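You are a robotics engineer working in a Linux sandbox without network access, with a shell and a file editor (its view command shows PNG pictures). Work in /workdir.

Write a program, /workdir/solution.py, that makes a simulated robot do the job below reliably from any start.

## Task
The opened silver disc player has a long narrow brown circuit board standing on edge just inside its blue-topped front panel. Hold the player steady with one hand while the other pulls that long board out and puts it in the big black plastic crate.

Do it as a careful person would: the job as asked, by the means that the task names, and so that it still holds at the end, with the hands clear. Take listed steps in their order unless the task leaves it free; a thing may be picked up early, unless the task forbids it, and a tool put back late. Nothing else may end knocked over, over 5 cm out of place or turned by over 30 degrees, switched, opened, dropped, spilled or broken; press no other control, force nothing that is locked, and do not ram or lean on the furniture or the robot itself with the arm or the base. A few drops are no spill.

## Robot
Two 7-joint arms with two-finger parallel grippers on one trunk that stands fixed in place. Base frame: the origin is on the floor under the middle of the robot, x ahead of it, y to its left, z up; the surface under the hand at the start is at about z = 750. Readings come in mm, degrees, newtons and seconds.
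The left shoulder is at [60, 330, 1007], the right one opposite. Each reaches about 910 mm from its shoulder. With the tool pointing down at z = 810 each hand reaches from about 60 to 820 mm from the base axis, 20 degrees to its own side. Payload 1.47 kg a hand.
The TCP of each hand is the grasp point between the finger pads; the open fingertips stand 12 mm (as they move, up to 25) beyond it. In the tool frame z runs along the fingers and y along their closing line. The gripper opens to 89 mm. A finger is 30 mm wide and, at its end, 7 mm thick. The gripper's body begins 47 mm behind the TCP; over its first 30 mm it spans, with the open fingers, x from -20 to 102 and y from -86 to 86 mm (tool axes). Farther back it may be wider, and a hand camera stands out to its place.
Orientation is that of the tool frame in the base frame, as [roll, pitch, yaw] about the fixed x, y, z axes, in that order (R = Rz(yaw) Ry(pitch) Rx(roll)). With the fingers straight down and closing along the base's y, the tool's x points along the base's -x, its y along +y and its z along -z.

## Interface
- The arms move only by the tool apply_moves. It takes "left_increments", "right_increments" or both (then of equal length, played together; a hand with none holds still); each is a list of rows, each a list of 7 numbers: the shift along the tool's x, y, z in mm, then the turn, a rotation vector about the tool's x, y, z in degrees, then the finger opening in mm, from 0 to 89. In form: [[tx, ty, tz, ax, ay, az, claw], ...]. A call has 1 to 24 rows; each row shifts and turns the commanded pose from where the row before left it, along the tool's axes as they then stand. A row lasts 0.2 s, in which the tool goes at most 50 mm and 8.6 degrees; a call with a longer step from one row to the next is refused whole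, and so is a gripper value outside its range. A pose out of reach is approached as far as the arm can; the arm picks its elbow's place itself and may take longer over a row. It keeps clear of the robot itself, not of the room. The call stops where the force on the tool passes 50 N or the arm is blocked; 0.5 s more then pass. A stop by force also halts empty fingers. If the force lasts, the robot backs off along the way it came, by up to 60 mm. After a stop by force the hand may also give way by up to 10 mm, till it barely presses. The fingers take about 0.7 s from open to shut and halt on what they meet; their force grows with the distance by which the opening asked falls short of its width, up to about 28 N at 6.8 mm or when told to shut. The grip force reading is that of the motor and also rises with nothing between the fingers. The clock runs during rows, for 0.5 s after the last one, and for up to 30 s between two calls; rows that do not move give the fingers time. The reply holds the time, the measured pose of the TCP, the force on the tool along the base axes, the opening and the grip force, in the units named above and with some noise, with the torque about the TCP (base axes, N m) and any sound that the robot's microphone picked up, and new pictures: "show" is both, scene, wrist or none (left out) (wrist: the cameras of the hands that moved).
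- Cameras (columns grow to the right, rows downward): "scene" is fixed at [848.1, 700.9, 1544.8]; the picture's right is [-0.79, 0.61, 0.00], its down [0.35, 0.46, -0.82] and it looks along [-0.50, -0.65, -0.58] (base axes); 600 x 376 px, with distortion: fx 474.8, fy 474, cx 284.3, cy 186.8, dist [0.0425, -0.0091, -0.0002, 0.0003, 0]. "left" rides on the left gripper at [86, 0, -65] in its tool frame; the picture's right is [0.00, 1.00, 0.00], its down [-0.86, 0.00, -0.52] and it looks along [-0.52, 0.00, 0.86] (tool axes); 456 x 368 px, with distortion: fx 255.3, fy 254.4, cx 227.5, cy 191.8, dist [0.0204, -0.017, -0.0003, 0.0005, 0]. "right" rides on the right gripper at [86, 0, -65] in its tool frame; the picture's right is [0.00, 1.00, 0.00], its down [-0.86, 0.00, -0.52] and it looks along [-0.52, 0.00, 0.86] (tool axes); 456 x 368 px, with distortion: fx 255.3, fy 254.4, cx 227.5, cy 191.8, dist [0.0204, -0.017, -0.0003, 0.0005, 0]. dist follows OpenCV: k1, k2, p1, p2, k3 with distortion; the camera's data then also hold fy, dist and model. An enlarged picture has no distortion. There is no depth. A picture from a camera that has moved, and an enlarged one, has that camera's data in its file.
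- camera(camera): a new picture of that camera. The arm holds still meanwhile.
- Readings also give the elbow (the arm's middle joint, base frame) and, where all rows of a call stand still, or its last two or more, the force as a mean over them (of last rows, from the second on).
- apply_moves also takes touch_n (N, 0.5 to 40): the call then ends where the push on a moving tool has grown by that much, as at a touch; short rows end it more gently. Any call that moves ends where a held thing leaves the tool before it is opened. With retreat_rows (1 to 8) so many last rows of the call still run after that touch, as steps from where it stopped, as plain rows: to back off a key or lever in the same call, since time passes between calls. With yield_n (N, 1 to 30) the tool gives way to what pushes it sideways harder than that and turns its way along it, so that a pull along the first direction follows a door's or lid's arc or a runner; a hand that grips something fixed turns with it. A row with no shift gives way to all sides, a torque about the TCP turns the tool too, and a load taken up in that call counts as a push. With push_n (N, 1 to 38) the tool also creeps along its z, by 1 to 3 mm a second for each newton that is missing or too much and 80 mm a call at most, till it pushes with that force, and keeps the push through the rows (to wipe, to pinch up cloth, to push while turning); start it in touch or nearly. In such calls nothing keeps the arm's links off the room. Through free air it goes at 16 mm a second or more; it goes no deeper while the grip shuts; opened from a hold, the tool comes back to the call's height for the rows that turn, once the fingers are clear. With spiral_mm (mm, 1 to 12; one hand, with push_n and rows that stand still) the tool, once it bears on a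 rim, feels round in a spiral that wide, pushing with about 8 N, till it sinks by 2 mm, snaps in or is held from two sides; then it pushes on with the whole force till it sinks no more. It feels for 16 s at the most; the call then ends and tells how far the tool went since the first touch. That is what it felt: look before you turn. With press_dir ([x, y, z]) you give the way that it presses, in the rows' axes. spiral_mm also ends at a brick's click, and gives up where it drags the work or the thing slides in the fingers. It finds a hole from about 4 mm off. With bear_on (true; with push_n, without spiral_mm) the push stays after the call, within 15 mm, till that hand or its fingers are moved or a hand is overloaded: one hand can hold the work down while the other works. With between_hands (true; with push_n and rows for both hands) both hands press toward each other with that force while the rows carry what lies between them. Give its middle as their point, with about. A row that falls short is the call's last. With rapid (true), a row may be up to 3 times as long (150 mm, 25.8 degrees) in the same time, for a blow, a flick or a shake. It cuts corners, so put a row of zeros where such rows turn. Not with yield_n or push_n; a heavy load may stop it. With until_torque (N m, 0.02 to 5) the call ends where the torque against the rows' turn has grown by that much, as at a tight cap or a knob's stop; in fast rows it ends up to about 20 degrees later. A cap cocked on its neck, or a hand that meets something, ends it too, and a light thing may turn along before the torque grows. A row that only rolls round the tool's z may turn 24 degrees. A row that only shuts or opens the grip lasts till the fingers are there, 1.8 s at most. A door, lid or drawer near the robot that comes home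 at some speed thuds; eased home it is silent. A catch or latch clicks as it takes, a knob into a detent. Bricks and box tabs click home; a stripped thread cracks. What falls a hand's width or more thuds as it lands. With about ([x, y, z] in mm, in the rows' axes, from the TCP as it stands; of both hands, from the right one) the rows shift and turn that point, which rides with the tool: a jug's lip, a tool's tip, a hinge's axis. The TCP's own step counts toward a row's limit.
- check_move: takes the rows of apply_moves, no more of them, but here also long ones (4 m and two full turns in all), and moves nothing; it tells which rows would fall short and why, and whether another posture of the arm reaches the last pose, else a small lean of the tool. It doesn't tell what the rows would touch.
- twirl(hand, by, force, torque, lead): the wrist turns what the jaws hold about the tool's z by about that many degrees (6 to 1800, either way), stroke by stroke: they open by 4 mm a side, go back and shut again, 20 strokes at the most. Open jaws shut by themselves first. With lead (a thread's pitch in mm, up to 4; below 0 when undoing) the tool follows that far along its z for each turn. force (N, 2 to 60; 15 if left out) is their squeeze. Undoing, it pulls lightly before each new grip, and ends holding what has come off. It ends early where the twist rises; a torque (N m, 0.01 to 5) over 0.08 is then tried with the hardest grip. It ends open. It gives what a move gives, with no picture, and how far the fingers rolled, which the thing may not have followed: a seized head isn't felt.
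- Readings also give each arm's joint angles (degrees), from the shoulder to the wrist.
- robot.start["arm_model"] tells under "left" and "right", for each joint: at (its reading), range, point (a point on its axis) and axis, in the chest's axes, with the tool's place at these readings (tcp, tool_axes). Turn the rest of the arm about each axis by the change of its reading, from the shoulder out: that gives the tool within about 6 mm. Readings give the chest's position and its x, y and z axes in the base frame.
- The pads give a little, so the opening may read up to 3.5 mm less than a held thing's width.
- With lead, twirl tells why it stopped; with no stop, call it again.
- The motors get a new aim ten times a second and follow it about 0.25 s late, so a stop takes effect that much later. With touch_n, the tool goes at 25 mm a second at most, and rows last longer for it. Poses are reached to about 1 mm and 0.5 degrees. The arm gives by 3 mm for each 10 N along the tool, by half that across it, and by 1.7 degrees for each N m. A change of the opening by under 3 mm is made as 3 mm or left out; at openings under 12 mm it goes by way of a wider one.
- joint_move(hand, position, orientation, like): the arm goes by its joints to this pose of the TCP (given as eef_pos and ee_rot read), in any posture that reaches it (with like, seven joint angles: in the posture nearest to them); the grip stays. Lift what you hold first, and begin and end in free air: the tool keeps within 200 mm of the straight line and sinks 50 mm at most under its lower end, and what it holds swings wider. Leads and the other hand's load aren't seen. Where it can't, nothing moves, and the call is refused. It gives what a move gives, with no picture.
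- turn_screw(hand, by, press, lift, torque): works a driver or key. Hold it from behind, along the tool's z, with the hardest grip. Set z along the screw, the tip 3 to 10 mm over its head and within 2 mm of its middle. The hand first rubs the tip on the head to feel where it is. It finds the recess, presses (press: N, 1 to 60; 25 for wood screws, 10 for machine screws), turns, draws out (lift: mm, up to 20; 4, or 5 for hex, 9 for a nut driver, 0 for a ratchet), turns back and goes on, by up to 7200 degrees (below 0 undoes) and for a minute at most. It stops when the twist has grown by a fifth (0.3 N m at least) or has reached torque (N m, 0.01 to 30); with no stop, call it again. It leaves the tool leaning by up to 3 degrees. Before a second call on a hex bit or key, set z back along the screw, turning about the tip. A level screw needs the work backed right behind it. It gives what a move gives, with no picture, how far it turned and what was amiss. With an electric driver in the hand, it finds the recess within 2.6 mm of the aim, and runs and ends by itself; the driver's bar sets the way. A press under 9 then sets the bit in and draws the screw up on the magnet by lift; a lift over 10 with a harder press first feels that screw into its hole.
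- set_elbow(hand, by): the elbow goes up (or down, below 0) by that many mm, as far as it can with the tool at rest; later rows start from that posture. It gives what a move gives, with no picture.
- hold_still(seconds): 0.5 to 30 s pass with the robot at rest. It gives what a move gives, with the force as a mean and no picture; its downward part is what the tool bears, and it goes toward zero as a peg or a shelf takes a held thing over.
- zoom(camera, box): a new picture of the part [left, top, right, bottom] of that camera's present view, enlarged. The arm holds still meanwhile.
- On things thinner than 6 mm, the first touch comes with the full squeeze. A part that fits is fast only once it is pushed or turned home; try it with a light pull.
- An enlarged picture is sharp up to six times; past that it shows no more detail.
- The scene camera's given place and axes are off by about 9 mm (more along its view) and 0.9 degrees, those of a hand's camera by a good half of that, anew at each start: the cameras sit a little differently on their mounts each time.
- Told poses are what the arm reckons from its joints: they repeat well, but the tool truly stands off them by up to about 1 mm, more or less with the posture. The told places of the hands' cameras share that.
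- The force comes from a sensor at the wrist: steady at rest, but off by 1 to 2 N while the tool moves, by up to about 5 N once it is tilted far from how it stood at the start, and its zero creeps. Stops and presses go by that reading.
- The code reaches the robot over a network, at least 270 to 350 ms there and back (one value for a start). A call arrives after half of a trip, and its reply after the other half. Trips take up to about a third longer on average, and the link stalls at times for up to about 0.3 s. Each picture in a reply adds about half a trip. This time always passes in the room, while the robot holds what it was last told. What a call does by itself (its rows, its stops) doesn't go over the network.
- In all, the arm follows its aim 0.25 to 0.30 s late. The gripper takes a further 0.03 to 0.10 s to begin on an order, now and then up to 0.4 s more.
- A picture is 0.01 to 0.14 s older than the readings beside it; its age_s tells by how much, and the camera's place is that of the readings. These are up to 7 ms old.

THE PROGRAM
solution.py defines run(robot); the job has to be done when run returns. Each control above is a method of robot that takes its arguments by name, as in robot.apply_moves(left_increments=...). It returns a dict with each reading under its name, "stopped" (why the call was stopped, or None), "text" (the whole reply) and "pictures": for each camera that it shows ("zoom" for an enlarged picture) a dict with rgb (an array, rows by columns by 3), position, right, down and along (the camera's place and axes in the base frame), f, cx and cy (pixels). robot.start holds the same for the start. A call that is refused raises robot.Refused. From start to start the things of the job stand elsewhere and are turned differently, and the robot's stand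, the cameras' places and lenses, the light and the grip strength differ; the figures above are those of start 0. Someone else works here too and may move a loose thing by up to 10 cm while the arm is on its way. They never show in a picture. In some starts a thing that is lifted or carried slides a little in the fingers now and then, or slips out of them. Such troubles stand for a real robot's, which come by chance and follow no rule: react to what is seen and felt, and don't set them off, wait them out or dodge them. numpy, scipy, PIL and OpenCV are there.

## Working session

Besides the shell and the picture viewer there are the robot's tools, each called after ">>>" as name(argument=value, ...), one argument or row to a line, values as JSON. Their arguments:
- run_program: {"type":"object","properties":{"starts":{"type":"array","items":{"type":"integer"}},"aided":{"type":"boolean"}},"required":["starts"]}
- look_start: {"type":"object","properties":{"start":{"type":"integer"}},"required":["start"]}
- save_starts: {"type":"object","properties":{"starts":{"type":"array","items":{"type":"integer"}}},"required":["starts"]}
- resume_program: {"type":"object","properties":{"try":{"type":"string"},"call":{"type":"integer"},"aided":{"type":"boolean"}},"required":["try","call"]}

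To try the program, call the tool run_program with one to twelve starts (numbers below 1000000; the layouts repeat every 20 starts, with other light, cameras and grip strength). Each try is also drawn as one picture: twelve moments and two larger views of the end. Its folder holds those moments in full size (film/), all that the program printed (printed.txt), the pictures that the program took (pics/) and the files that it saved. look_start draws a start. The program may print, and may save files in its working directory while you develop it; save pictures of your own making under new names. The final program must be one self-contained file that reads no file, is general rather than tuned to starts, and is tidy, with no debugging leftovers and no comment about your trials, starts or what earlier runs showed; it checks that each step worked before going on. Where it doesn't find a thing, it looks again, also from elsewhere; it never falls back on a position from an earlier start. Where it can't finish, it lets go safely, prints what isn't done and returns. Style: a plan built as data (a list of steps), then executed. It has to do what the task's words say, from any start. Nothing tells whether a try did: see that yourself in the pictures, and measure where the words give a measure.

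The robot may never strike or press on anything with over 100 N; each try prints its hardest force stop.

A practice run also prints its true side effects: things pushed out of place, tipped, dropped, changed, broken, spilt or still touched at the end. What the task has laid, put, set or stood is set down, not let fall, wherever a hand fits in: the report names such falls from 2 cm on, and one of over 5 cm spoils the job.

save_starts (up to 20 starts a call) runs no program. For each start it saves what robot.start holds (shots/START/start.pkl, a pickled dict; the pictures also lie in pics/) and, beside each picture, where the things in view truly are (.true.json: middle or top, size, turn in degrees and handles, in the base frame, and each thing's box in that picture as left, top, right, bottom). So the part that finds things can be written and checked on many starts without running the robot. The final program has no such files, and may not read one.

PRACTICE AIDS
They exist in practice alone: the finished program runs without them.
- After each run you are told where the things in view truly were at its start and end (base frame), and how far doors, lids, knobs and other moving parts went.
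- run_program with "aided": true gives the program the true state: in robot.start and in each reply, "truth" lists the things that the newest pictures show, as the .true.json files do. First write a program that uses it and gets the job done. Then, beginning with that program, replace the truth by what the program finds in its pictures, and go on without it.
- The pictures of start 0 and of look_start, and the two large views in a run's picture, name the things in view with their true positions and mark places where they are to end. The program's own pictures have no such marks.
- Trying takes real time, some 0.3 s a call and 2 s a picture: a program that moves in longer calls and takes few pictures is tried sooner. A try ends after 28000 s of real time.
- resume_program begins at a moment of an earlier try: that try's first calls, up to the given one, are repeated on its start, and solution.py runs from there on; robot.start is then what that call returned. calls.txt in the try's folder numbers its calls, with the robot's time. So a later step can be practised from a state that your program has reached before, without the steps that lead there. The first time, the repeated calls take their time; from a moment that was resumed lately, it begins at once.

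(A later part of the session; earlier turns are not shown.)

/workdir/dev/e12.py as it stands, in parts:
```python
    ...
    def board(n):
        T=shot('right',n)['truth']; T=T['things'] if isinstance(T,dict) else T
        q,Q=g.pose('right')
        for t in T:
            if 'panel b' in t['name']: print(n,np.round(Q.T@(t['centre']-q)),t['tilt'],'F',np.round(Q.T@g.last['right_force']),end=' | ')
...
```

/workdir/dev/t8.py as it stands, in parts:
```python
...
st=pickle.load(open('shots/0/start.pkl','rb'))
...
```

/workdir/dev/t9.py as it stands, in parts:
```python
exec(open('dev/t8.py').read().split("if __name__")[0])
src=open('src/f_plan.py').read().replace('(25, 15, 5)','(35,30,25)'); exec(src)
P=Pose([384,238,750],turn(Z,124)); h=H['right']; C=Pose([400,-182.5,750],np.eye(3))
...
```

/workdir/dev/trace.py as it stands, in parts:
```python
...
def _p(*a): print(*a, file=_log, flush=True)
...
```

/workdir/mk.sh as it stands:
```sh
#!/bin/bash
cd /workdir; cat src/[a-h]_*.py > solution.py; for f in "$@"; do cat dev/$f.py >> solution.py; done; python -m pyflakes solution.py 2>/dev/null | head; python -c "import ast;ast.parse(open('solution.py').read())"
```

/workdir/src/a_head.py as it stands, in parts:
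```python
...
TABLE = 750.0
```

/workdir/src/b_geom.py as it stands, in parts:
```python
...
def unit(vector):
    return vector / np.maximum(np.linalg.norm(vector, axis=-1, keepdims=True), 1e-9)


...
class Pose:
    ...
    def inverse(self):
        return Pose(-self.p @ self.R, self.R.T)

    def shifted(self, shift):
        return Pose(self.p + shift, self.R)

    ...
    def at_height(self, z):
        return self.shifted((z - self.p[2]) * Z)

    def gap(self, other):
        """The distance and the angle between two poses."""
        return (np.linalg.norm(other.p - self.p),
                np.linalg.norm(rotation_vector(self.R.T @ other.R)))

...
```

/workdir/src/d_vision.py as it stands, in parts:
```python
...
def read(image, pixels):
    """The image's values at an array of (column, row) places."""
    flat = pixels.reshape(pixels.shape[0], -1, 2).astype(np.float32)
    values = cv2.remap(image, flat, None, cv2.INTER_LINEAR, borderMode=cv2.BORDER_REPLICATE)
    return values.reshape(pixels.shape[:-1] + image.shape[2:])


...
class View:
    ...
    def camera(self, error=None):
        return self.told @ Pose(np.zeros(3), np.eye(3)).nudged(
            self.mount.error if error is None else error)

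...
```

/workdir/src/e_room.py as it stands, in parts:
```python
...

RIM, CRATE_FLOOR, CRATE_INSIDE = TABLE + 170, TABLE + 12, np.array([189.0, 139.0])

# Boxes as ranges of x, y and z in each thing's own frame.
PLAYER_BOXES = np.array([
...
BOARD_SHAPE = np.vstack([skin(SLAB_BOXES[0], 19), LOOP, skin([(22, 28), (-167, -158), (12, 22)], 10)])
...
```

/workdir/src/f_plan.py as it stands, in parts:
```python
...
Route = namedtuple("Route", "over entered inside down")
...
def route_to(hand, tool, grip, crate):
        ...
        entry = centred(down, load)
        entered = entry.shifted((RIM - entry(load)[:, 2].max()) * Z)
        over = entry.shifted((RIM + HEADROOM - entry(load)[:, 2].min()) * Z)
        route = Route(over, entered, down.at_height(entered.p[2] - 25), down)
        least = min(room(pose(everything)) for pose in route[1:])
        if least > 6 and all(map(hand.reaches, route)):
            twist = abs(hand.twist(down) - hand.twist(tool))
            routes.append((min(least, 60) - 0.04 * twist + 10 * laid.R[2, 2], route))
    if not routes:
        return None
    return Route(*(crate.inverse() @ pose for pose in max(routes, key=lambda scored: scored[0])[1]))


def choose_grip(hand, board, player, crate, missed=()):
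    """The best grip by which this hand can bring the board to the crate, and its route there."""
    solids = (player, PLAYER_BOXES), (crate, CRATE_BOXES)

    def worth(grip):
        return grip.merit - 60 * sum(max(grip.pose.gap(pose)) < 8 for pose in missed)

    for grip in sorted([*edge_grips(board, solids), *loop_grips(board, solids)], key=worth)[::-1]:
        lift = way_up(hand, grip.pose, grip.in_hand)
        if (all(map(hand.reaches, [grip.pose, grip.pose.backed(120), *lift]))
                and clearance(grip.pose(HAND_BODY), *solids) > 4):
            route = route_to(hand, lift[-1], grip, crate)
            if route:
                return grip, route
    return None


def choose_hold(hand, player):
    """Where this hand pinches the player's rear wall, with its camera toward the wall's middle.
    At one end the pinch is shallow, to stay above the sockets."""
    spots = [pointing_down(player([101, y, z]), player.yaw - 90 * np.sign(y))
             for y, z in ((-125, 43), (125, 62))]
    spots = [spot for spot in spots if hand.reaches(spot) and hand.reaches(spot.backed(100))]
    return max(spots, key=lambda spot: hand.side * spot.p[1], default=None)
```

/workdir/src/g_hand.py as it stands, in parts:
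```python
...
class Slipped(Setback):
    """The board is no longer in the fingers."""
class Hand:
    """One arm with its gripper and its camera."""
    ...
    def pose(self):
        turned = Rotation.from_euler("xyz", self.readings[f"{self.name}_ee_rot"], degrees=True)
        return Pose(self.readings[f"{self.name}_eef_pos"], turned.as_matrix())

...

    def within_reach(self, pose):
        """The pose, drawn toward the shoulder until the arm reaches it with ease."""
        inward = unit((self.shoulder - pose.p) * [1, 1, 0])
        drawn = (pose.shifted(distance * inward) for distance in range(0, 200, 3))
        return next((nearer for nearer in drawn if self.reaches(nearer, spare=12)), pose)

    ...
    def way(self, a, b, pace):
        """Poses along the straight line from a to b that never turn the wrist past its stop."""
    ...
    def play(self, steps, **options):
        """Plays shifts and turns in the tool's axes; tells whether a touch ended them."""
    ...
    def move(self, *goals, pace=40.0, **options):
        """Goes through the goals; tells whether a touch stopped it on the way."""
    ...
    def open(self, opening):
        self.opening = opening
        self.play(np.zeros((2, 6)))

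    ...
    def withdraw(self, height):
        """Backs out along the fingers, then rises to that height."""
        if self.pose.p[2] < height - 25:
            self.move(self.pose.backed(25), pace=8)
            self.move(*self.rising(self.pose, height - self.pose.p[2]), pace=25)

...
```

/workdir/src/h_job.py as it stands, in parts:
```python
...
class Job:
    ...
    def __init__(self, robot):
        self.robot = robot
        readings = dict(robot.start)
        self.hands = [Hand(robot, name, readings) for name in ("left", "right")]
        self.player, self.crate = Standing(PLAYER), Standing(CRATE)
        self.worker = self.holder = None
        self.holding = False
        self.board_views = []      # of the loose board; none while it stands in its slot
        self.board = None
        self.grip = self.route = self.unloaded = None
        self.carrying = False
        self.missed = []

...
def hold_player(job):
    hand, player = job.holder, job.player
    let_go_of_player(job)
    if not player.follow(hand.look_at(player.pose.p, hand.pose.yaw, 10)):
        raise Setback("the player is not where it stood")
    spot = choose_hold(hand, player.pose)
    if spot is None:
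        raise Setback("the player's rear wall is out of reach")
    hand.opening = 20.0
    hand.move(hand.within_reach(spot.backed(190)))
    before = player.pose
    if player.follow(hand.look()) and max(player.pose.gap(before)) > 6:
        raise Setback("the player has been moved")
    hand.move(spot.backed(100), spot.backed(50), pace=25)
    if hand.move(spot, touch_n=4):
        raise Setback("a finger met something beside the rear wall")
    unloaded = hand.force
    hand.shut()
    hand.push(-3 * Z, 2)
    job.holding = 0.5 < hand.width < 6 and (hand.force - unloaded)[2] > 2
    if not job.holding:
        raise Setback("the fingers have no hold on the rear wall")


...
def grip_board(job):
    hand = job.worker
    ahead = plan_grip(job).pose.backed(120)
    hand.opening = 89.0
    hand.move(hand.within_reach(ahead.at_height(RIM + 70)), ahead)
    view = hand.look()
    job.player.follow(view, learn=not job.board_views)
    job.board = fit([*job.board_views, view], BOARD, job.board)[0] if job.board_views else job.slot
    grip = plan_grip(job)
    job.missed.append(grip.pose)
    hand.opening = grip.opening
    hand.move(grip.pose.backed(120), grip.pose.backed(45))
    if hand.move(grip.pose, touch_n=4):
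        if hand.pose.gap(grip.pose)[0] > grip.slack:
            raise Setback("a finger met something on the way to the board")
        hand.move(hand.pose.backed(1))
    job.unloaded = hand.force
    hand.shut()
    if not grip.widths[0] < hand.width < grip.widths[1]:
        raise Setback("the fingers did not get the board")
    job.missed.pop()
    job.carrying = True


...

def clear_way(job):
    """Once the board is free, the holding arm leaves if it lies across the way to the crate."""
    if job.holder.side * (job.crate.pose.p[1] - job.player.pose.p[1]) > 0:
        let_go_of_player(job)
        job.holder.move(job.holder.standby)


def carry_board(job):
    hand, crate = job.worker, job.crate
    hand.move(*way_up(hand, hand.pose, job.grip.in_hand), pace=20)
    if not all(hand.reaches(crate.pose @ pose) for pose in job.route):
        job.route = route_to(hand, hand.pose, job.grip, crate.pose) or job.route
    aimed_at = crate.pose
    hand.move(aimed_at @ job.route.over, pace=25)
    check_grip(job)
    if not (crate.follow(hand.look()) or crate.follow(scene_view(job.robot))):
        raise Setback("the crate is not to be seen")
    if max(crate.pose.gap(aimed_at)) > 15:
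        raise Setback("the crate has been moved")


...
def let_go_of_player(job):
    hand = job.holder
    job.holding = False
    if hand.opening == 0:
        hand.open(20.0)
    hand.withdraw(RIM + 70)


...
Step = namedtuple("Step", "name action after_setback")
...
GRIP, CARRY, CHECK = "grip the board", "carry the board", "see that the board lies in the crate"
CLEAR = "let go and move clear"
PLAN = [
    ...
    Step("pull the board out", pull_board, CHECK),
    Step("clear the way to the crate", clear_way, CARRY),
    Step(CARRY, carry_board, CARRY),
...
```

View /workdir/runs/020_start0/film.png

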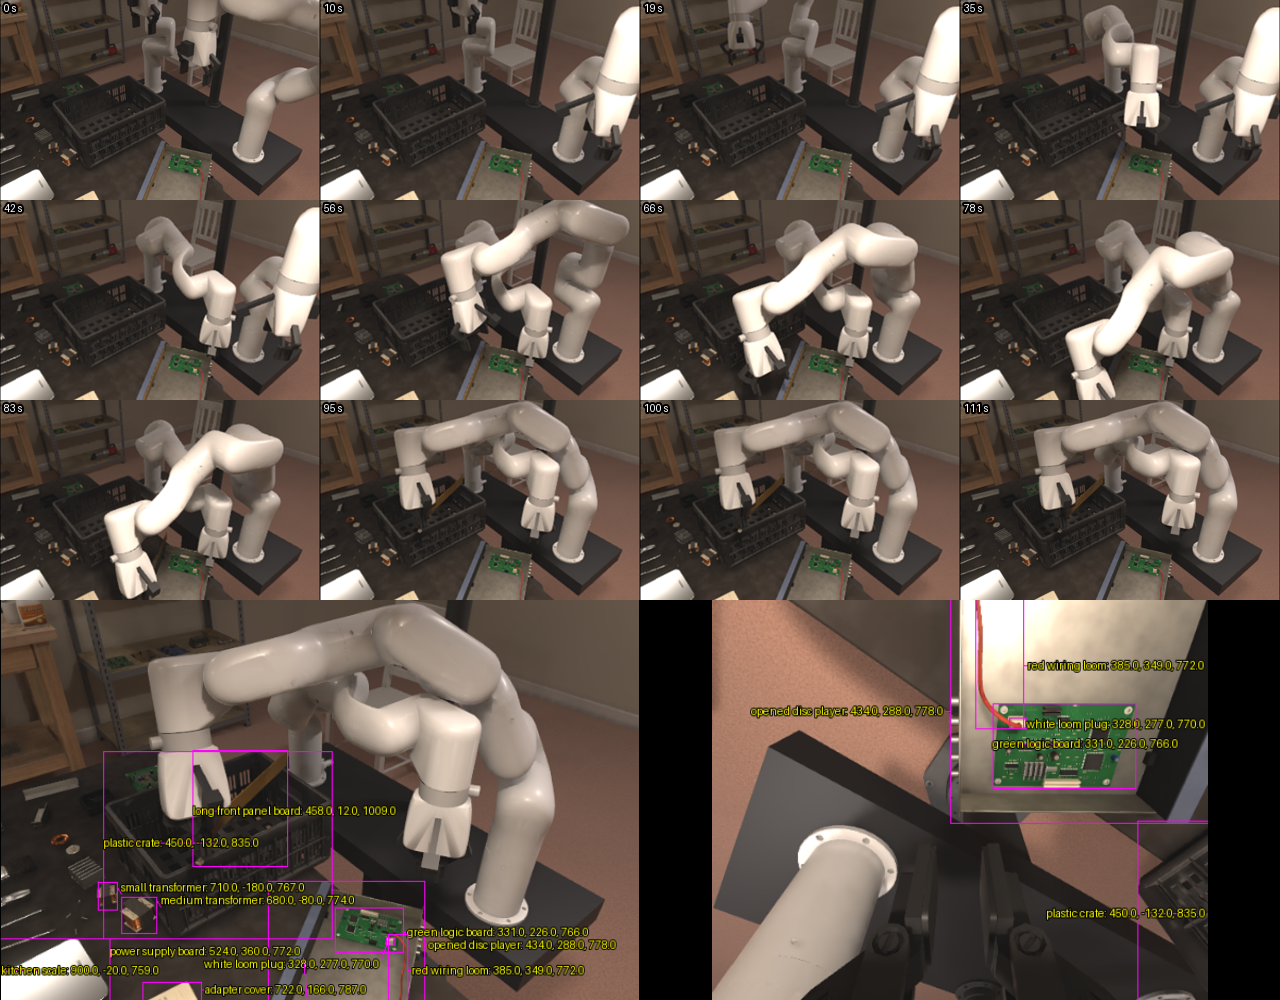

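```bash
cd /workdir && python - <<'E'
s=open('src/h_job.py').read()
def sub(a,b,new):
    global s
    i=s.index(a); j=s.index(b,i) if b else len(s); s=s[:i]+new+s[j:]
sub('def clear_way','def carry_board','''def clear_way(job):
    """Once the board is free, a holding arm that lies across the way to the crate leaves,
    keeping low until it is out from under the other arm."""
    hand = job.holder
    across = hand.side * (job.crate.pose.p[1] - job.player.pose.p[1]) > 0
    if across and hand.pose.gap(hand.standby)[0] > 20:
        let_go_of_player(job)
        inward = hand.inward(job.hold)
        hand.move(job.hold.shifted(100 * inward).at_height(ABOVE_PLAYER),
                  job.hold.shifted(180 * inward).at_height(ABOVE_CRATE), hand.standby)


''')
s=s.replace('''        hand.open(20.0)
    hand.withdraw(RIM + 70)''','''        hand.open(20.0)
    hand.withdraw(ABOVE_PLAYER)''').replace("RIM + 70","ABOVE_CRATE")
s=s.replace("    spot = choose_hold(hand, player.pose)\n","    spot = job.hold = choose_hold(hand, player.pose)\n").replace("        self.holding = False\n","        self.hold, self.holding = None, False\n")
s=s.replace('Step("clear the way to the crate", clear_way, CARRY)','Step(WAY, clear_way, WAY)').replace('CLEAR = "let go and move clear"','WAY, CLEAR = "clear the way to the crate", "let go and move clear"')
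open('src/h_job.py','w').write(s)
s=open('src/g_hand.py').read()
s=s.replace("RIM + 70","ABOVE_CRATE").replace('''    def within_reach(self, pose):''','''    def inward(self, pose):
        """The level direction from the pose toward the shoulder."""
        return unit((self.shoulder - pose.p) * [1, 1, 0])

    def within_reach(self, pose):''').replace('''        inward = unit((self.shoulder - pose.p) * [1, 1, 0])
        drawn = (pose.shifted(distance * inward)''','''        drawn = (pose.shifted(distance * self.inward(pose))''')
open('src/g_hand.py','w').write(s)
s=open('src/e_room.py').read()
s=s.replace("np.array([189.0, 139.0])\n","np.array([189.0, 139.0])\nABOVE_PLAYER, ABOVE_CRATE = TABLE + 130, RIM + 70\n")
open('src/e_room.py','w').write(s)
s=open('src/f_plan.py').read()
sub('    if not routes:','def choose_grip','''    for _, route in sorted(routes, key=lambda scored: -scored[0]):
        swept = np.vstack([pose(load) for pose in hand.way(tool, route.over, 40)])
        if swept[:, 0].min() > hand.shoulder[0] + 110:
            return Route(*(crate.inverse() @ pose for pose in route))
    return None


''')
open('src/f_plan.py','w').write(s)
E
cat > dev/drop.py <<'E'


# ---- development: forced drops (aided runs only)
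import os as _os
def _truth(job, tag):
    T = job.robot.camera(camera=job.worker.name).get('truth') or []
    for t in (T['things'] if isinstance(T, dict) else T):
        if 'panel b' in t['name']:
            pts = job.board(BOARD_SHAPE); loc = job.board.inverse()(pts); c = job.board((loc.min(0) + loc.max(0)) / 2)
            _p('   TRUE', tag, t['centre'], t['yaw'], t['tilt'], 'est', c, round(np.degrees(np.arccos(-job.board.R[2, 0]))))
_state = {'n': 0}
_move = Hand.move
def _dropmove(s, *goals, **o):
    job = _state.get('job')
    if job and job.carrying and s is job.worker and _state['n'] == 0:
        poses = [s.pose]
        for g in goals: poses += s.way(poses[-1], g, 5)
        for i, q in enumerate(poses[1:]):
            _state['d'] = _state.get('d', 12) + q.gap(poses[i])[0]
            if _state['d'] >= _state['at']:
                _state['n'] = 1; _move(s, q, **o); s.open(30); s.opening = 0; s.play(np.zeros((1, 6)))
                print('dropped at', round(_state['at']), s.pose.p)
                raise Slipped('forced')
    return _move(s, *goals, **o)
Hand.move = _dropmove
def _wrap2(st):
    def act(job):
        if 'job' not in _state:
            _state['job'] = job
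            k = int(sum(job.robot.start['left_eef_pos']) * 10 + sum(job.robot.start['right_eef_pos']) * 10)
            _state['at'] = np.random.default_rng(k + SEED).uniform(*RANGE)
        try: st.action(job)
        finally:
            if st.name == CHECK: _truth(job, '')
    return Step(st.name, act, st.after_setback)
PLAN = [_wrap2(st) for st in PLAN]
E
./mk.sh trace; python dev/t8.py | cut -c1-220 | grep -v hold | head -3
```

```text
(434, 288) left m96 tilt25 yaw-36 s0,n[10.3  0.4] ztip781 op14 room2.9 st481 tw99 in [0, 0, 0] | over [-138.6  -77.8  282.5] down [-109.6  -47.8   69.5] yaw-101 tw-47 st497 lean-0 [70, 18, 14, 14] 1.2
(434, 288) right None 0.4
(384, 188) left m96 tilt25 yaw-36 s0,n[10.3  0.4] ztip781 op14 room2.9 st464 tw111 in [0, 0, 0] | over [142.3  75.6 277.7] down [119.5  27.1  64.7] yaw77 tw130 st624 lean-24 [66, 24, 9, 9] 1.0
```

>>> run_program(
  starts=[0],
)

```text
start 0: the program ran to its end; ended at 136 s after 52 calls; force stops 0; side effects: none; picture: runs/021_start0/film.png
truly, at the start (base frame, mm): opened disc player middle [434.0, 288.0, 778.0], turned 124.0 degrees; long front panel board middle [483.0, 230.0, 781.0], turned 124.0 degrees; plastic crate middle [450.0, -132.0, 835.0], turned -180.0 degrees; white loom plug middle [327.0, 277.0, 770.0], turned 124.0 degrees; green logic board middle [330.0, 226.0, 766.0], turned 124.0 degrees; red wiring loom middle [384.0, 349.0, 772.0]
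truly, at the end (base frame, mm): opened disc player middle [434.0, 288.0, 778.0], turned 124.0 degrees; long front panel board middle [434.0, -193.0, 775.0], turned 129.0 degrees; plastic crate middle [450.0, -132.0, 835.0], turned -180.0 degrees; dusty circuit board middle [440.0, -590.0, 757.0], turned 87.0 degrees; red wiring loom middle [385.0, 349.0, 772.0]; adapter cover middle [580.0, -410.0, 787.0], turned 102.0 degrees; white loom plug middle [328.0, 277.0, 770.0], turned 124.0 degrees; power supply board middle [524.0, 361.0, 772.0], turned 124.0 degrees; fan rotor middle [600.0, -550.0, 763.0], turned to 0.0 degrees (shut 0.0, open 360.0); cooling fan middle [600.0, -550.0, 762.0], turned 90.0 degrees; wall adapter middle [575.0, -419.0, 761.0], turned 102.0 degrees
truly, parts that move: fan rotor turns from 0 (shut) to 360 (open) degrees: 0 at the start, 0 to 0 on the way, 0 at the end
Done: the board lies in the crate.
```

```bash
cd /workdir; sed -n '/^clear the/,$p' runs/021_start0/log.txt | cut -c1-150; printf '\nSEED, RANGE = 1, (30, 330)\n' > dev/seed.py; ./mk.sh trace drop seed
```

```text
clear the way to the crate
    85.2 r 2  [276.1 302.6 812.4] [-179.9   -0.3   34.1] F [-0.4 -0.1 -0.1] w 20.0 J47 70.1 48.8  
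    86.9 r 4  [275.8 301.9 834.5] [-179.8   -0.3   34.1] F [-0.4 -0.1 -0.3] w 20.0 J47 69.4 48.4  
    88.3 r 3  [275.2 301.8 879.4] [-179.9   -0.3   34.1] F [-0.5  0.3  0.1] w 20.0 J47 66.2 47.5  
    94.2 r 24  [ 349.  -518.9 1122.5] [-179.9    0.2   44.8] F [-0.6  0.2  0.1] w 20.0 J47 114.0 -57.0  
carry the board
    96.9 l 9  [ 607.4  330.3 1032.3] [179.9 -25.   88. ] F [-0.4 -0.2 -0.8] w 4.8 J47 89.9 103.7  
   101.1 l 16  [ 592.3  -51.9 1031.7] [172.6 -15.1  78.5] F [-0.5  0.  -0.8] w 4.8 J47 44.9 121.0  
   see crate True (array([ 450.7, -129.6,  749.1]), -0.1) 5 
set the board down in the crate
   103.7 l 1  [ 592.2  -54.2 1015.7] [172.9 -14.9  77.7] F [ 0.  -0.7 -0.9] w 4.8 J47 49.0 121.3  
   110.5 l 5 {'touch_n': 4} [566.3 -94.  894.2] [172.8 -15.1  77.3] F [-0.1 -0.2 -0.9] w 4.8 J47 65.3 130.9  
   114.9 l 3 {'touch_n': 2.5} [566.9 -94.6 816.7] [172.8 -15.2  77.8] F [ 0.1 -0.3 -0.1] w 4.4 J47 69.7 134.1 stopped in row 3 (left hand): the force 
   116.4 l 2  [566.9 -94.6 816.6] [172.8 -15.2  77.8] F [ 0.  -0.1 -0.3] w 24.1 J47 69.7 134.1  
   118.0 l 4  [ 562.4 -100.3  839.9] [172.8 -15.2  77.8] F [-0.4  0.3 -0.5] w 24.1 J47 68.3 133.7  
   120.7 l 9  [557.1 -97.  989.7] [172.9 -15.2  77.8] F [-0.1 -0.2 -0.6] w 24.1 J47 52.0 127.0  
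see that the board lies in the crate
   122.6 l 5  [ 380.3 -153.1 1016.8] [180.  -28.3  65.6] F [-0.3  0.1 -0.6] w 88.8 J47 51.3 131.4  
   124.9 l 4  [ 458.5 -105.1 1004.7] [179.9  -2.9  65.4] F [ 0.  -0.1 -0.4] w 88.8 J47 78.7 118.6  
   127.1 l 4  [ 465.4 -140.5 1011.5] [-179.8   -8.9   44.1] F [-0.1  0.  -0.1] w 88.8 J47 65.7 102.6  
   board [ 429.7 -194.3  762.5] in player [-396.4  273.9   13.1] x [0.97, -0.26, -0.04] y [0.26, 0.97, -0.01] [52, 52, 52]
   see crate True (array([ 451.4, -129.7,  748.7]), -0.0) 6 
let go and move clear
   131.4 r 1  [ 350.  -520.5 1120. ] [-179.9    0.2   44.8] F [-0.6  0.1  0.2] w 20.0 J47 114.3 -57.1  
   135.7 l 17  [ 351.4  520.1 1120.3] [179.8   0.  -45.2] F [ 0.3 -0.2 -0.6] w 88.8 J47 114.2 -58.9  
```

View /workdir/runs/021_start0/film.png

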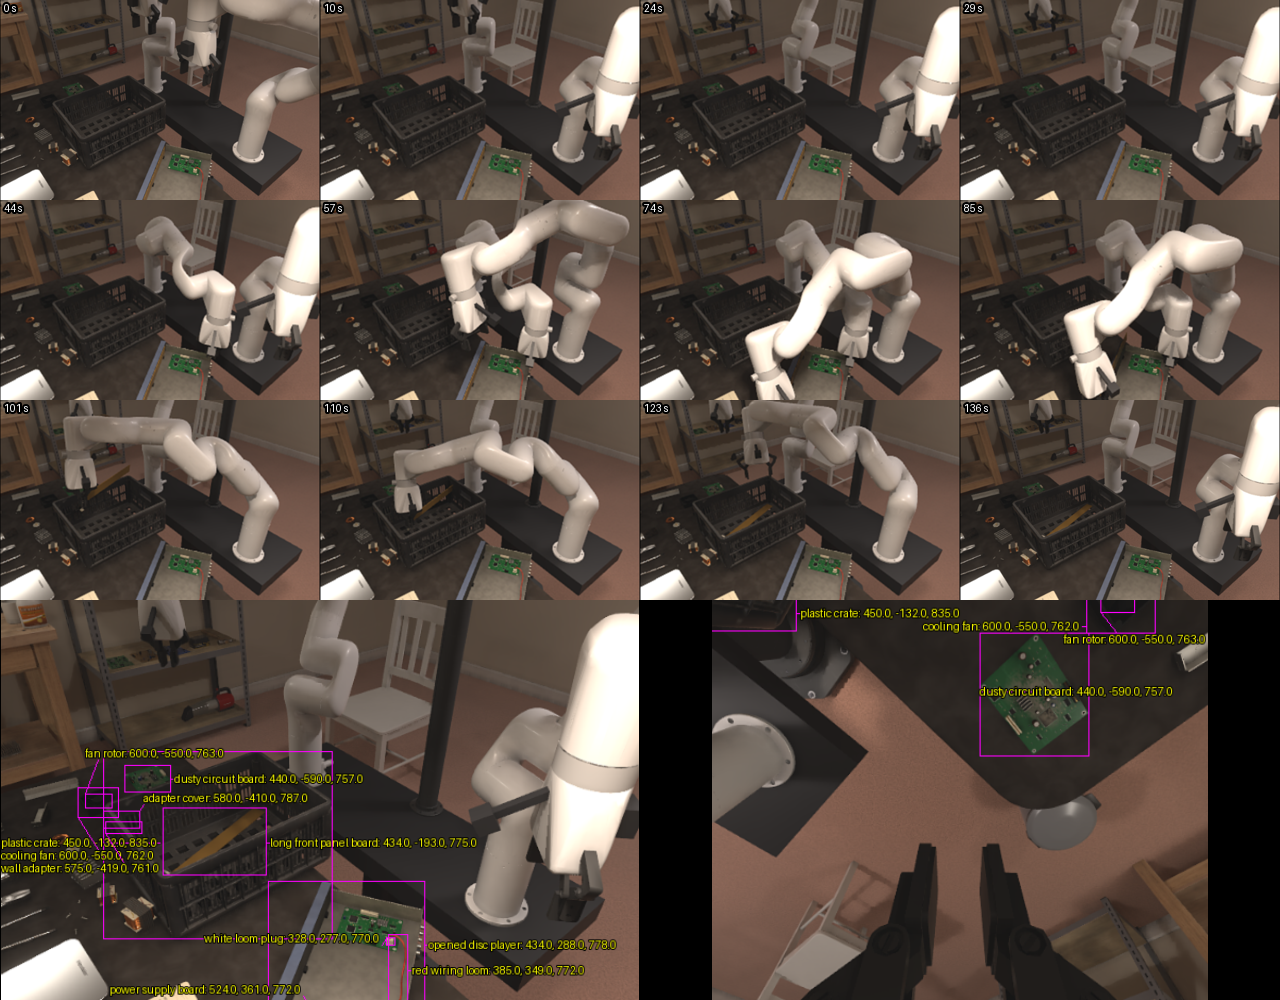

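>>> run_program(
  starts=[2,3,4,5,6,7],
  aided=true,
)

```text
start 2: the program ran to its end; ended at 187 s after 85 calls; force stops 0; side effects: front board was dropped, not set down; long front panel board was let fall 21 cm into its place; picture: runs/022_start2/film.png
truly, at the start (base frame, mm): opened disc player middle [384.0, 238.0, 778.0], turned 124.0 degrees; long front panel board middle [433.0, 180.0, 781.0], turned 124.0 degrees; plastic crate middle [400.0, -182.0, 835.0], turned -180.0 degrees
truly, at the end (base frame, mm): opened disc player middle [384.0, 238.0, 778.0], turned 124.0 degrees; long front panel board middle [371.0, 207.0, 799.0], turned 124.0 degrees; plastic crate middle [400.0, -182.0, 835.0], turned -180.0 degrees; power supply board middle [474.0, 310.0, 772.0], turned 124.0 degrees; red wiring loom middle [335.0, 299.0, 772.0]; tied cable bundle middle [390.0, 530.0, 756.0], turned 115.0 degrees; white loom plug middle [278.0, 227.0, 770.0], turned 124.0 degrees; green logic board middle [281.0, 176.0, 766.0], turned 124.0 degrees; video tape mechanism middle [733.0, 502.0, 807.0], turned 99.0 degrees; adapter cover middle [672.0, 116.0, 787.0], turned 85.0 degrees; wall adapter middle [665.0, 109.0, 761.0], turned 85.0 degrees; video recorder chassis middle [863.0, 522.0, 874.0], turned 99.0 degrees
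truly, parts that move: fan rotor turns from 0 (shut) to 360 (open) degrees: 0 at the start, 0 to 0 on the way, 0 at the end
dropped at 226 [ 525.7  242.6 1032.8]
Could not carry the board: forced.
Could not see that the board lies in the crate: the board is not in the crate.
Could not grip the board: the right hand did not get where it was sent.
Could not see that the board lies in the crate: the board is not in the crate.
Could not grip the board: the right hand did not get where it was sent.
Could not see that the board lies in the crate: the board is not in the crate.
Could not grip the board: the right hand did not get where it was sent.
Could not see that the board lies in the crate: the board is not in the crate.
Could not grip the board: the right hand did not get where it was sent.
Could not see that the board lies in the crate: the board is not in the crate.
Could not grip the board: the right hand did not get where it was sent.
Could not see that the board lies in the crate: the board is not in the crate.
Not done: grip the board; pull the board out; clear the way to the crate; carry the board; set the board down in the crate; see that the board lies in the crate; let go and move clear

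start 3: the program ran to its end; ended at 256 s after 117 calls; force stops 2, the hardest at 60 N; side effects: front board was dropped, not set down; long front panel board was let fall 23 cm into its place; picture: runs/022_start3/film.png
truly, at the start (base frame, mm): opened disc player middle [384.0, 188.0, 778.0], turned 124.0 degrees; long front panel board middle [433.0, 130.0, 781.0], turned 124.0 degrees; plastic crate middle [400.0, -232.0, 835.0], turned -180.0 degrees
truly, at the end (base frame, mm): opened disc player middle [384.0, 188.0, 778.0], turned 123.0 degrees; long front panel board middle [440.0, 41.0, 803.0], turned -57.0 degrees; plastic crate middle [396.0, -227.0, 835.0], turned 179.0 degrees; power supply board middle [475.0, 260.0, 772.0], turned 123.0 degrees; red wiring loom middle [335.0, 249.0, 772.0]; tied cable bundle middle [390.0, 480.0, 756.0], turned 115.0 degrees; medium transformer middle [630.0, -180.0, 774.0], turned 105.0 degrees; small transformer middle [660.0, -280.0, 767.0], turned 70.0 degrees; green logic board middle [280.0, 128.0, 766.0], turned 123.0 degrees; case screw middle [716.0, -260.0, 753.0], turned -140.0 degrees; video tape mechanism middle [733.0, 452.0, 807.0], turned 99.0 degrees; case screw middle [742.0, -234.0, 753.0], turned 165.0 degrees; case screw middle [710.0, -315.0, 753.0], turned -20.0 degrees; case screw middle [741.0, -288.0, 753.0], turned 110.0 degrees; medium heat sink middle [670.0, -380.0, 765.0], turned 100.0 degrees; adapter cover middle [672.0, 66.0, 787.0], turned 85.0 degrees
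truly, parts that move: fan rotor turns from 0 (shut) to 360 (open) degrees: 0 at the start, 0 to 0 on the way, 0 at the end
dropped at 321 [ 545.9  119.2 1032.5]
Could not carry the board: forced.
Could not see that the board lies in the crate: the board is not in the crate.
Could not grip the board: stopped in row 2 (right hand): the force on the tool passed its limit at 50 N (the readings are from after the stop); the commanded pose is now the measured one.
Could not see that the board lies in the crate: the board is not in the crate.
Could not grip the board: stopped in row 3 (right hand): the force on the tool passed its limit at 60 N (the readings are from after the stop); the commanded pose is now the measured one.
Could not see that the board lies in the crate: the board is not in the crate.
Could not set the board down in the crate: something is in the way at the crate's rim.
Could not set the board down in the crate: something is in the way at the crate's rim.
Could not set the board down in the crate: something is in the way at the crate's rim.
Could not set the board down in the crate: something is in the way at the crate's rim.
Could not set the board down in the crate: something is in the way at the crate's rim.
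Could not set the board down in the crate: something is in the way at the crate's rim.
Not done: carry the board; set the board down in the crate; see that the board lies in the crate; let go and move clear

start 4: the program ran to its end; ended at 169 s after 74 calls; force stops 0; side effects: none; picture: runs/022_start4/film.png
truly, at the start (base frame, mm): opened disc player middle [384.0, 238.0, 778.0], turned 124.0 degrees; long front panel board middle [433.0, 180.0, 781.0], turned 124.0 degrees; plastic crate middle [400.0, -183.0, 835.0], turned 180.0 degrees; white loom plug middle [278.0, 227.0, 770.0], turned 124.0 degrees; red wiring loom middle [334.0, 299.0, 772.0]; green logic board middle [281.0, 176.0, 766.0], turned 124.0 degrees; power supply board middle [474.0, 310.0, 772.0], turned 124.0 degrees
truly, at the end (base frame, mm): opened disc player middle [384.0, 239.0, 778.0], turned 124.0 degrees; long front panel board middle [374.0, -227.0, 774.0], turned 94.0 degrees; plastic crate middle [400.0, -183.0, 835.0], turned 180.0 degrees; tied cable bundle middle [390.0, 530.0, 756.0], turned 115.0 degrees; adapter cover middle [530.0, -460.0, 787.0], turned 102.0 degrees; dusty circuit board middle [390.0, -640.0, 757.0], turned 87.0 degrees; wall adapter middle [525.0, -469.0, 761.0], turned 102.0 degrees; red wiring loom middle [335.0, 299.0, 772.0]; fan rotor middle [550.0, -600.0, 763.0], turned to 0.0 degrees (shut 0.0, open 360.0); cooling fan middle [550.0, -600.0, 762.0], turned 90.0 degrees; power supply board middle [474.0, 311.0, 772.0], turned 124.0 degrees
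truly, parts that move: fan rotor turns from 0 (shut) to 360 (open) degrees: 0 at the start, 0 to 0 on the way, 0 at the end
dropped at 80 [549.3 273.1 888.5]
Could not carry the board: forced.
Could not see that the board lies in the crate: the board is not in the crate.
Done: the board lies in the crate.

start 5: the program ran to its end; ended at 328 s after 142 calls; force stops 0; side effects: logic board came off; picture: runs/022_start5/film.png
truly, at the start (base frame, mm): opened disc player middle [384.0, 188.0, 778.0], turned 124.0 degrees; long front panel board middle [433.0, 130.0, 781.0], turned 124.0 degrees; plastic crate middle [400.0, -233.0, 835.0], turned 180.0 degrees; white loom plug middle [278.0, 177.0, 770.0], turned 124.0 degrees; red wiring loom middle [334.0, 249.0, 772.0]; green logic board middle [281.0, 126.0, 766.0], turned 124.0 degrees; power supply board middle [474.0, 260.0, 772.0], turned 124.0 degrees
truly, at the end (base frame, mm): opened disc player middle [381.0, 189.0, 778.0], turned 123.0 degrees; long front panel board middle [401.0, -232.0, 775.0], turned 82.0 degrees; plastic crate middle [400.0, -233.0, 835.0], turned -180.0 degrees; tied cable bundle middle [390.0, 480.0, 756.0], turned 115.0 degrees; adapter cover middle [530.0, -510.0, 787.0], turned 102.0 degrees; wall adapter middle [525.0, -519.0, 761.0], turned 102.0 degrees; dusty circuit board middle [390.0, -690.0, 757.0], turned 87.0 degrees; fan rotor middle [550.0, -650.0, 763.0], turned to 0.0 degrees (shut 0.0, open 360.0); cooling fan middle [550.0, -650.0, 762.0], turned 90.0 degrees; red wiring loom middle [329.0, 255.0, 772.0]
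truly, parts that move: fan rotor turns from 0 (shut) to 360 (open) degrees: 0 at the start, 0 to 0 on the way, 0 at the end
Could not pull the board out: the board has slipped out of the fingers.
Could not see that the board lies in the crate: the board is not in the crate.
Could not pull the board out: the board has slipped out of the fingers.
Could not see that the board lies in the crate: the board is not in the crate.
Could not carry the board: the board has slipped out of the fingers.
Could not see that the board lies in the crate: the board is not in the crate.
Could not grip the board: the fingers did not get the board.
Could not see that the board lies in the crate: the board is not in the crate.
Could not carry the board: the board has slipped out of the fingers.
Could not see that the board lies in the crate: the board is not in the crate.
Done: the board lies in the crate.

start 6: the program ran to its end; ended at 272 s after 112 calls; force stops 0; side effects: front board was dropped, not set down; long front panel board was let fall 14 cm into its place; picture: runs/022_start6/film.png
truly, at the start (base frame, mm): opened disc player middle [384.0, 238.0, 778.0], turned 124.0 degrees; long front panel board middle [433.0, 180.0, 781.0], turned 124.0 degrees; plastic crate middle [400.0, -183.0, 835.0], turned 180.0 degrees
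truly, at the end (base frame, mm): opened disc player middle [383.0, 239.0, 778.0], turned 124.0 degrees; long front panel board middle [398.0, 184.0, 800.0], turned 34.0 degrees; plastic crate middle [400.0, -183.0, 835.0], turned 180.0 degrees; power supply board middle [473.0, 312.0, 772.0], turned 124.0 degrees; red wiring loom middle [333.0, 299.0, 772.0]; tied cable bundle middle [390.0, 530.0, 756.0], turned 115.0 degrees; white loom plug middle [277.0, 228.0, 770.0], turned 124.0 degrees; green logic board middle [280.0, 177.0, 766.0], turned 124.0 degrees; video tape mechanism middle [733.0, 502.0, 807.0], turned 99.0 degrees; adapter cover middle [672.0, 116.0, 787.0], turned 85.0 degrees; wall adapter middle [665.0, 109.0, 761.0], turned 85.0 degrees; video recorder chassis middle [863.0, 522.0, 874.0], turned 99.0 degrees
truly, parts that move: fan rotor turns from 0 (shut) to 360 (open) degrees: 0 at the start, 0 to 0 on the way, 0 at the end
dropped at 175 [533.1 256.3 983.6]
Could not carry the board: forced.
Could not see that the board lies in the crate: the board is not in the crate.
Could not grip the board: a finger met something on the way to the board.
Could not see that the board lies in the crate: the board is not in the crate.
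Could not grip the board: a finger met something on the way to the board.
Could not see that the board lies in the crate: the board is not in the crate.
Could not grip the board: a finger met something on the way to the board.
Could not see that the board lies in the crate: the board is not in the crate.
Could not grip the board: a finger met something on the way to the board.
Could not see that the board lies in the crate: the board is not in the crate.
Could not grip the board: a finger met something on the way to the board.
Could not see that the board lies in the crate: the board is not in the crate.
Not done: grip the board; pull the board out; clear the way to the crate; carry the board; set the board down in the crate; see that the board lies in the crate; let go and move clear

start 7: the program ran to its end; ended at 159 s after 70 calls; force stops 0; side effects: none; picture: runs/022_start7/film.png
truly, at the start (base frame, mm): opened disc player middle [384.0, 188.0, 778.0], turned 124.0 degrees; long front panel board middle [433.0, 130.0, 781.0], turned 124.0 degrees; plastic crate middle [400.0, -232.0, 835.0], turned -180.0 degrees; red wiring loom middle [334.0, 249.0, 772.0]; white loom plug middle [277.0, 177.0, 770.0], turned 124.0 degrees; green logic board middle [281.0, 126.0, 766.0], turned 124.0 degrees
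truly, at the end (base frame, mm): opened disc player middle [384.0, 188.0, 778.0], turned 124.0 degrees; long front panel board middle [410.0, -239.0, 775.0], turned 127.0 degrees; plastic crate middle [400.0, -232.0, 835.0], turned -180.0 degrees; tied cable bundle middle [390.0, 480.0, 756.0], turned 115.0 degrees; adapter cover middle [530.0, -510.0, 787.0], turned 102.0 degrees; wall adapter middle [526.0, -519.0, 761.0], turned 102.0 degrees; dusty circuit board middle [390.0, -690.0, 757.0], turned 87.0 degrees; fan rotor middle [550.0, -650.0, 763.0], turned to 0.0 degrees (shut 0.0, open 360.0); cooling fan middle [550.0, -650.0, 762.0], turned 90.0 degrees; red wiring loom middle [335.0, 248.0, 772.0]
truly, parts that move: fan rotor turns from 0 (shut) to 360 (open) degrees: 0 at the start, 0 to 0 on the way, 0 at the end
dropped at 152 [556.3 226.7 963.4]
Could not carry the board: forced.
Could not see that the board lies in the crate: the board is not in the crate.
Could not set the board down in the crate: the board has slipped out of the fingers.
Done: the board lies in the crate.
```

```bash
cd /workdir; cat > dev/lg.sh <<'E'
#!/bin/bash
# compact log: from the first line matching $2, $3 lines
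sed -n "/$2/,\$p" /workdir/runs/$1/log.txt | grep -v -E "see (crate|disc)" | grep -v -E "w 88\.[0-9] .*[0-9]  $" | sed -E 's/J47.{8,13}//; s/stopped in row [0-9]+ \(\w+ hand\): the//; s/ +/ /g' | head -$3 | cut -c1-${4:-150}
E
chmod +x dev/lg.sh; dev/lg.sh 022_start5 "^pull" 95
```

```text
pull the board out
 74.9 r 4 [557.8 226.2 811.2] [179.5 -24.7 88.4] F [ 1.4 -0.3 -9.1] w 4.8 
 76.6 r 4 [559. 227. 822.7] [179.6 -25. 88.4] F [-0.1 0.2 -0.3] w 4.8 ['heard: pop']
 79.0 r 9 [555.3 230.3 861.2] [179.7 -24.9 88.4] F [ 0.3 -0.2 -0.2] w 0.0 topped in row 6 (right hand): the held thing left the tool; the commanded 
 !! Slipped('the board has slipped out of the fingers')
see that the board lies in the crate
 80.6 r 2 [555.2 230.3 860.9] [179.7 -24.9 88.4] F [ 0.1 -0.5 0. ] w 14.0 
 82.2 r 4 [554.4 219.3 883.8] [179.7 -24.9 88.3] F [0.1 0.1 0.8] w 14.0 
 84.3 r 6 [555. 220.1 989.3] [179.7 -24.8 88.4] F [ 0.1 -0.3 -0.3] w 14.0 
 board [425.5 131.5 767.1] in player [-69.8 -4.1 17.2] x [0.73, 0.0, -0.69] y [0.0, 1.0, 0.0] [44, 43, 44]
 !! Setback('the board is not in the crate')
 TRUE [426.0, 141.0, 775.0] 124.0 46 est [424. 140. 774.1] 47
grip the board
 103.8 r 4 [555.5 216.8 850.2] [-179.9 -15.1 88.2] F [ 0.5 -0.2 0. ] w 20.4 
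 106.5 r 2 {'touch_n': 4} [555.6 228.5 807.9] [179.7 -14.9 88.4] F [ 0.2 -0.6 0. ] w 20.4 
 110.1 r 12 {'yield_n': 1} [553.5 231. 813. ] [180. -14.7 88.7] F [ 0.4 -0.4 0.3] w 4.5 
 grip 55.50958629785407 [555.8 228.9 807.7] 19.950084623739258
pull the board out
 111.8 r 4 [554. 231.2 819.1] [180. -14.7 88.7] F [ 0.4 -0.2 -1.1] w 4.5 
 113.5 r 4 [554.4 231.5 825.3] [179.9 -14.7 88.7] F [-0.2 -0.6 -0.2] w 4.5 
 115.6 r 10 [549.1 230.7 870.6] [179.9 -14.5 88.7] F [0.3 0.2 0.6] w 0.0 topped in row 7 (right hand): the held thing left the tool; the commanded 
 !! Slipped('the board has slipped out of the fingers')
see that the board lies in the crate
 117.1 r 2 [549.1 230.4 870.7] [180. -14.4 88.6] F [ 0.2 -0.3 0.2] w 19.9 
 118.8 r 4 [549.2 225. 895.8] [180. -14.5 88.6] F [ 0.5 -0.5 0.2] w 19.9 
 121.1 r 6 [531.6 204.4 989. ] [180. -14.4 88.6] F [ 0.3 -0.5 0. ] w 19.9 
 board [421.8 132.5 768.9] in player [-66.9 -1.3 18.9] x [0.91, 0.0, -0.42] y [-0.02, 1.0, -0.04] [43, 37, 47]
 !! Setback('the board is not in the crate')
 TRUE [424.0, 140.0, 779.0] 130.0 66 est [421.3 138.6 778.1] 65
grip the board
 141.8 r 3 [550.4 208.5 851.2] [179.7 -25. 89.7] F [ 0.1 -0.5 -0.1] w 26.9 
 144.7 r 2 {'touch_n': 4} [550.7 226.9 810.2] [179.8 -24.9 89.7] F [ 0.1 -0.4 0.2] w 26.9 
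 148.4 r 12 {'yield_n': 1} [551.2 227.1 814.2] [-178.9 -25. 89. ] F [-0.2 0.1 1.4] w 4.8 ['heard: pop']
 grip 108.50861775510748 [550.6 227.6 809.9] 26.846844814101928
pull the board out
 150.9 r 4 [551.5 227. 819.3] [-179. -25. 89.] F [0.7 0.4 0. ] w 4.8 
 152.6 r 4 [551. 226.8 825.3] [-179. -25. 89.1] F [-0.4 0. -0.6] w 4.8 
 155.6 r 10 [550.1 229. 892.6] [-179.2 -25. 89.2] F [ 0.3 -0.2 -0.1] w 3.9 
clear the way to the crate
carry the board
 158.1 r 6 [548.7 226.5 997.9] [-179.1 -25. 89.1] F [ 0.2 -0.2 -0.3] w 0.0 topped in row 6 (right hand): the held thing left the tool; the commanded [
 !! Slipped('the board has slipped out of the fingers')
see that the board lies in the crate
 159.5 r 2 [548.6 226.5 997.7] [-179. -25. 89.1] F [ 0.2 -0.3 -0.2] w 26.9 
 board [450.6 152.1 768.2] in player [-67. -36.2 18.3] x [1.0, -0.01, -0.05] y [0.01, 1.0, -0.06] [38, 50, 41]
 !! Setback('the board is not in the crate')
 TRUE [454.0, 154.0, 780.0] -146.0 90 est [452.1 154.9 778.9] 87
grip the board
 179.1 r 3 [583.5 210.4 855.9] [179.8 -25. 88. ] F [ 0.5 -0.1 0.5] w 30.5 
 181.8 r 2 {'touch_n': 4} [583.8 229.2 812.2] [179.9 -25. 88. ] F [ 0.3 -0.5 0.7] w 30.5 
 185.3 r 12 {'yield_n': 1} [585. 226.8 814.9] [178. -21.5 95.2] F [ 1.1 -1.8 3. ] w 10.4 
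 !! Setback('the fingers did not get the board')
 grip 123.36948702777943 [583.9 229.5 813.8] 30.678093407710435
see that the board lies in the crate
 187.1 r 2 [585.2 227. 813.7] [177.8 -21.9 94.3] F [ 0. -0.4 0. ] w 30.0 
 188.9 r 4 [585.1 217.7 836.9] [177.8 -21.9 94.3] F [ 0.5 -0.3 0. ] w 30.0 
 191.8 r 9 [571. 202.7 990.5] [177.9 -21.9 94.3] F [-0.2 -0.2 0.5] w 30.0 
 board [436.8 169.1 769.1] in player [-45.2 -34.4 19.2] x [0.99, -0.16, -0.01] y [0.16, 0.99, -0.06] [51, 46, 50]
 !! Setback('the board is not in the crate')
 TRUE [442.0, 171.0, 781.0] -146.0 91 est [439. 171.3 779.8] 90
grip the board
 212.0 r 3 [578.6 207.8 853.9] [179.9 -24.9 79.3] F [ 0.1 -0.4 0. ] w 31.6 
 214.7 r 2 {'touch_n': 4} [580.3 228.5 812.2] [179.9 -24.9 79.3] F [-0.2 -0.3 0.3] w 31.6 
 218.2 r 12 {'yield_n': 1} [586.6 226. 821.5] [179.7 -26.7 87.2] F [ 1.4 -0.5 2.4] w 9.2 
 grip 123.09975126058066 [580.9 227.8 811.9] 31.90024873941934
pull the board out
 219.9 r 4 [586.5 226.4 826.1] [179.9 -26.7 87. ] F [1.9 0.2 0.8] w 7.3 
 221.7 r 4 [585.4 226.7 830.5] [179.9 -26.4 87. ] F [ 1. 1. -2.3] w 6.7 
 223.4 r 4 [585.9 226.7 837. ] [179.9 -26.4 86.9] F [-0.9 2.2 -4.7] w 5.9 
 225.1 r 4 [585.7 227.7 842.9] [180. -26.5 86.8] F [-0.5 1.9 -3.6] w 5.6 
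 227.6 r 4 [585.4 227.2 849. ] [179.9 -26.4 86.6] F [-0.2 -0.8 0.2] w 4.8 
 230.1 r 8 [586.1 225.1 901.4] [179.7 -26.9 87.1] F [-0.1 -0.5 -0.3] w 4.5 
clear the way to the crate
carry the board
 232.8 r 9 [ 569.9 209. 1035.9] [179.8 -27. 86.9] F [0. 0.3 0. ] w 3.6 
 236.1 r 15 [ 545.3 -79.1 1024.6] [176.1 -16.2 79.9] F [-0.2 0.1 0.5] w 0.0 held thing left the tool; the commanded 
 !! Slipped('the board has slipped out of the fingers')
see that the board lies in the crate
 237.8 r 2 [ 545.1 -78.8 1024.4] [176.1 -16.2 79.9] F [-0.1 -0.1 0.1] w 31.9 
 board [417.8 37. 795.9] in player [-143.6 55.8 46. ] x [0.51, -0.84, 0.17] y [0.81, 0.54, 0.24] [35, 33, 40]
 !! Setback('the board is not in the crate')
 TRUE [427.0, 33.0, 804.0] -57.0 100 est [423. 33.9 805.3] 100
grip the board
 261.1 r 3 [428.8 22.4 853.6] [-169.7 14.3 -22.3] F [-0.1 -0.7 0.1] w 51.5 
 263.8 r 2 {'touch_n': 4} [421.3 33.1 809.7] [-169.7 14.3 -21.8] F [ 0.1 -0.6 -0.2] w 51.5 
 267.3 r 12 {'yield_n': 1} [420.8 33.2 809.6] [-169.7 14.3 -21.8] F [-0.4 -0.6 -0.1] w 37.5 
 grip 324.0 [421.5 33.3 809.9] 52.0
pull the board out
 269.0 r 4 [420.9 33.2 815.7] [-169.7 14.2 -21.8] F [-0.2 0. -0.5] w 37.5 
 270.8 r 4 [420.7 33.9 821.9] [-169.7 14.2 -21.8] F [ 0. 0.1 -0.5] w 37.5 
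 273.7 r 10 [422.2 31.4 888.1] [-169.7 14.2 -21.8] F [-0.3 -0.1 -0.2] w 37.5 
clear the way to the crate
carry the board
 276.6 r 9 [ 422.7 31.1 1033.4] [-169.7 14.3 -21.8] F [-0.4 0. -0.3] w 37.5 
 279.7 r 11 [ 392.6 -230.7 992.4] [-169.6 0. -31.1] F [ 0. 0. -0.7] w 37.5 
```

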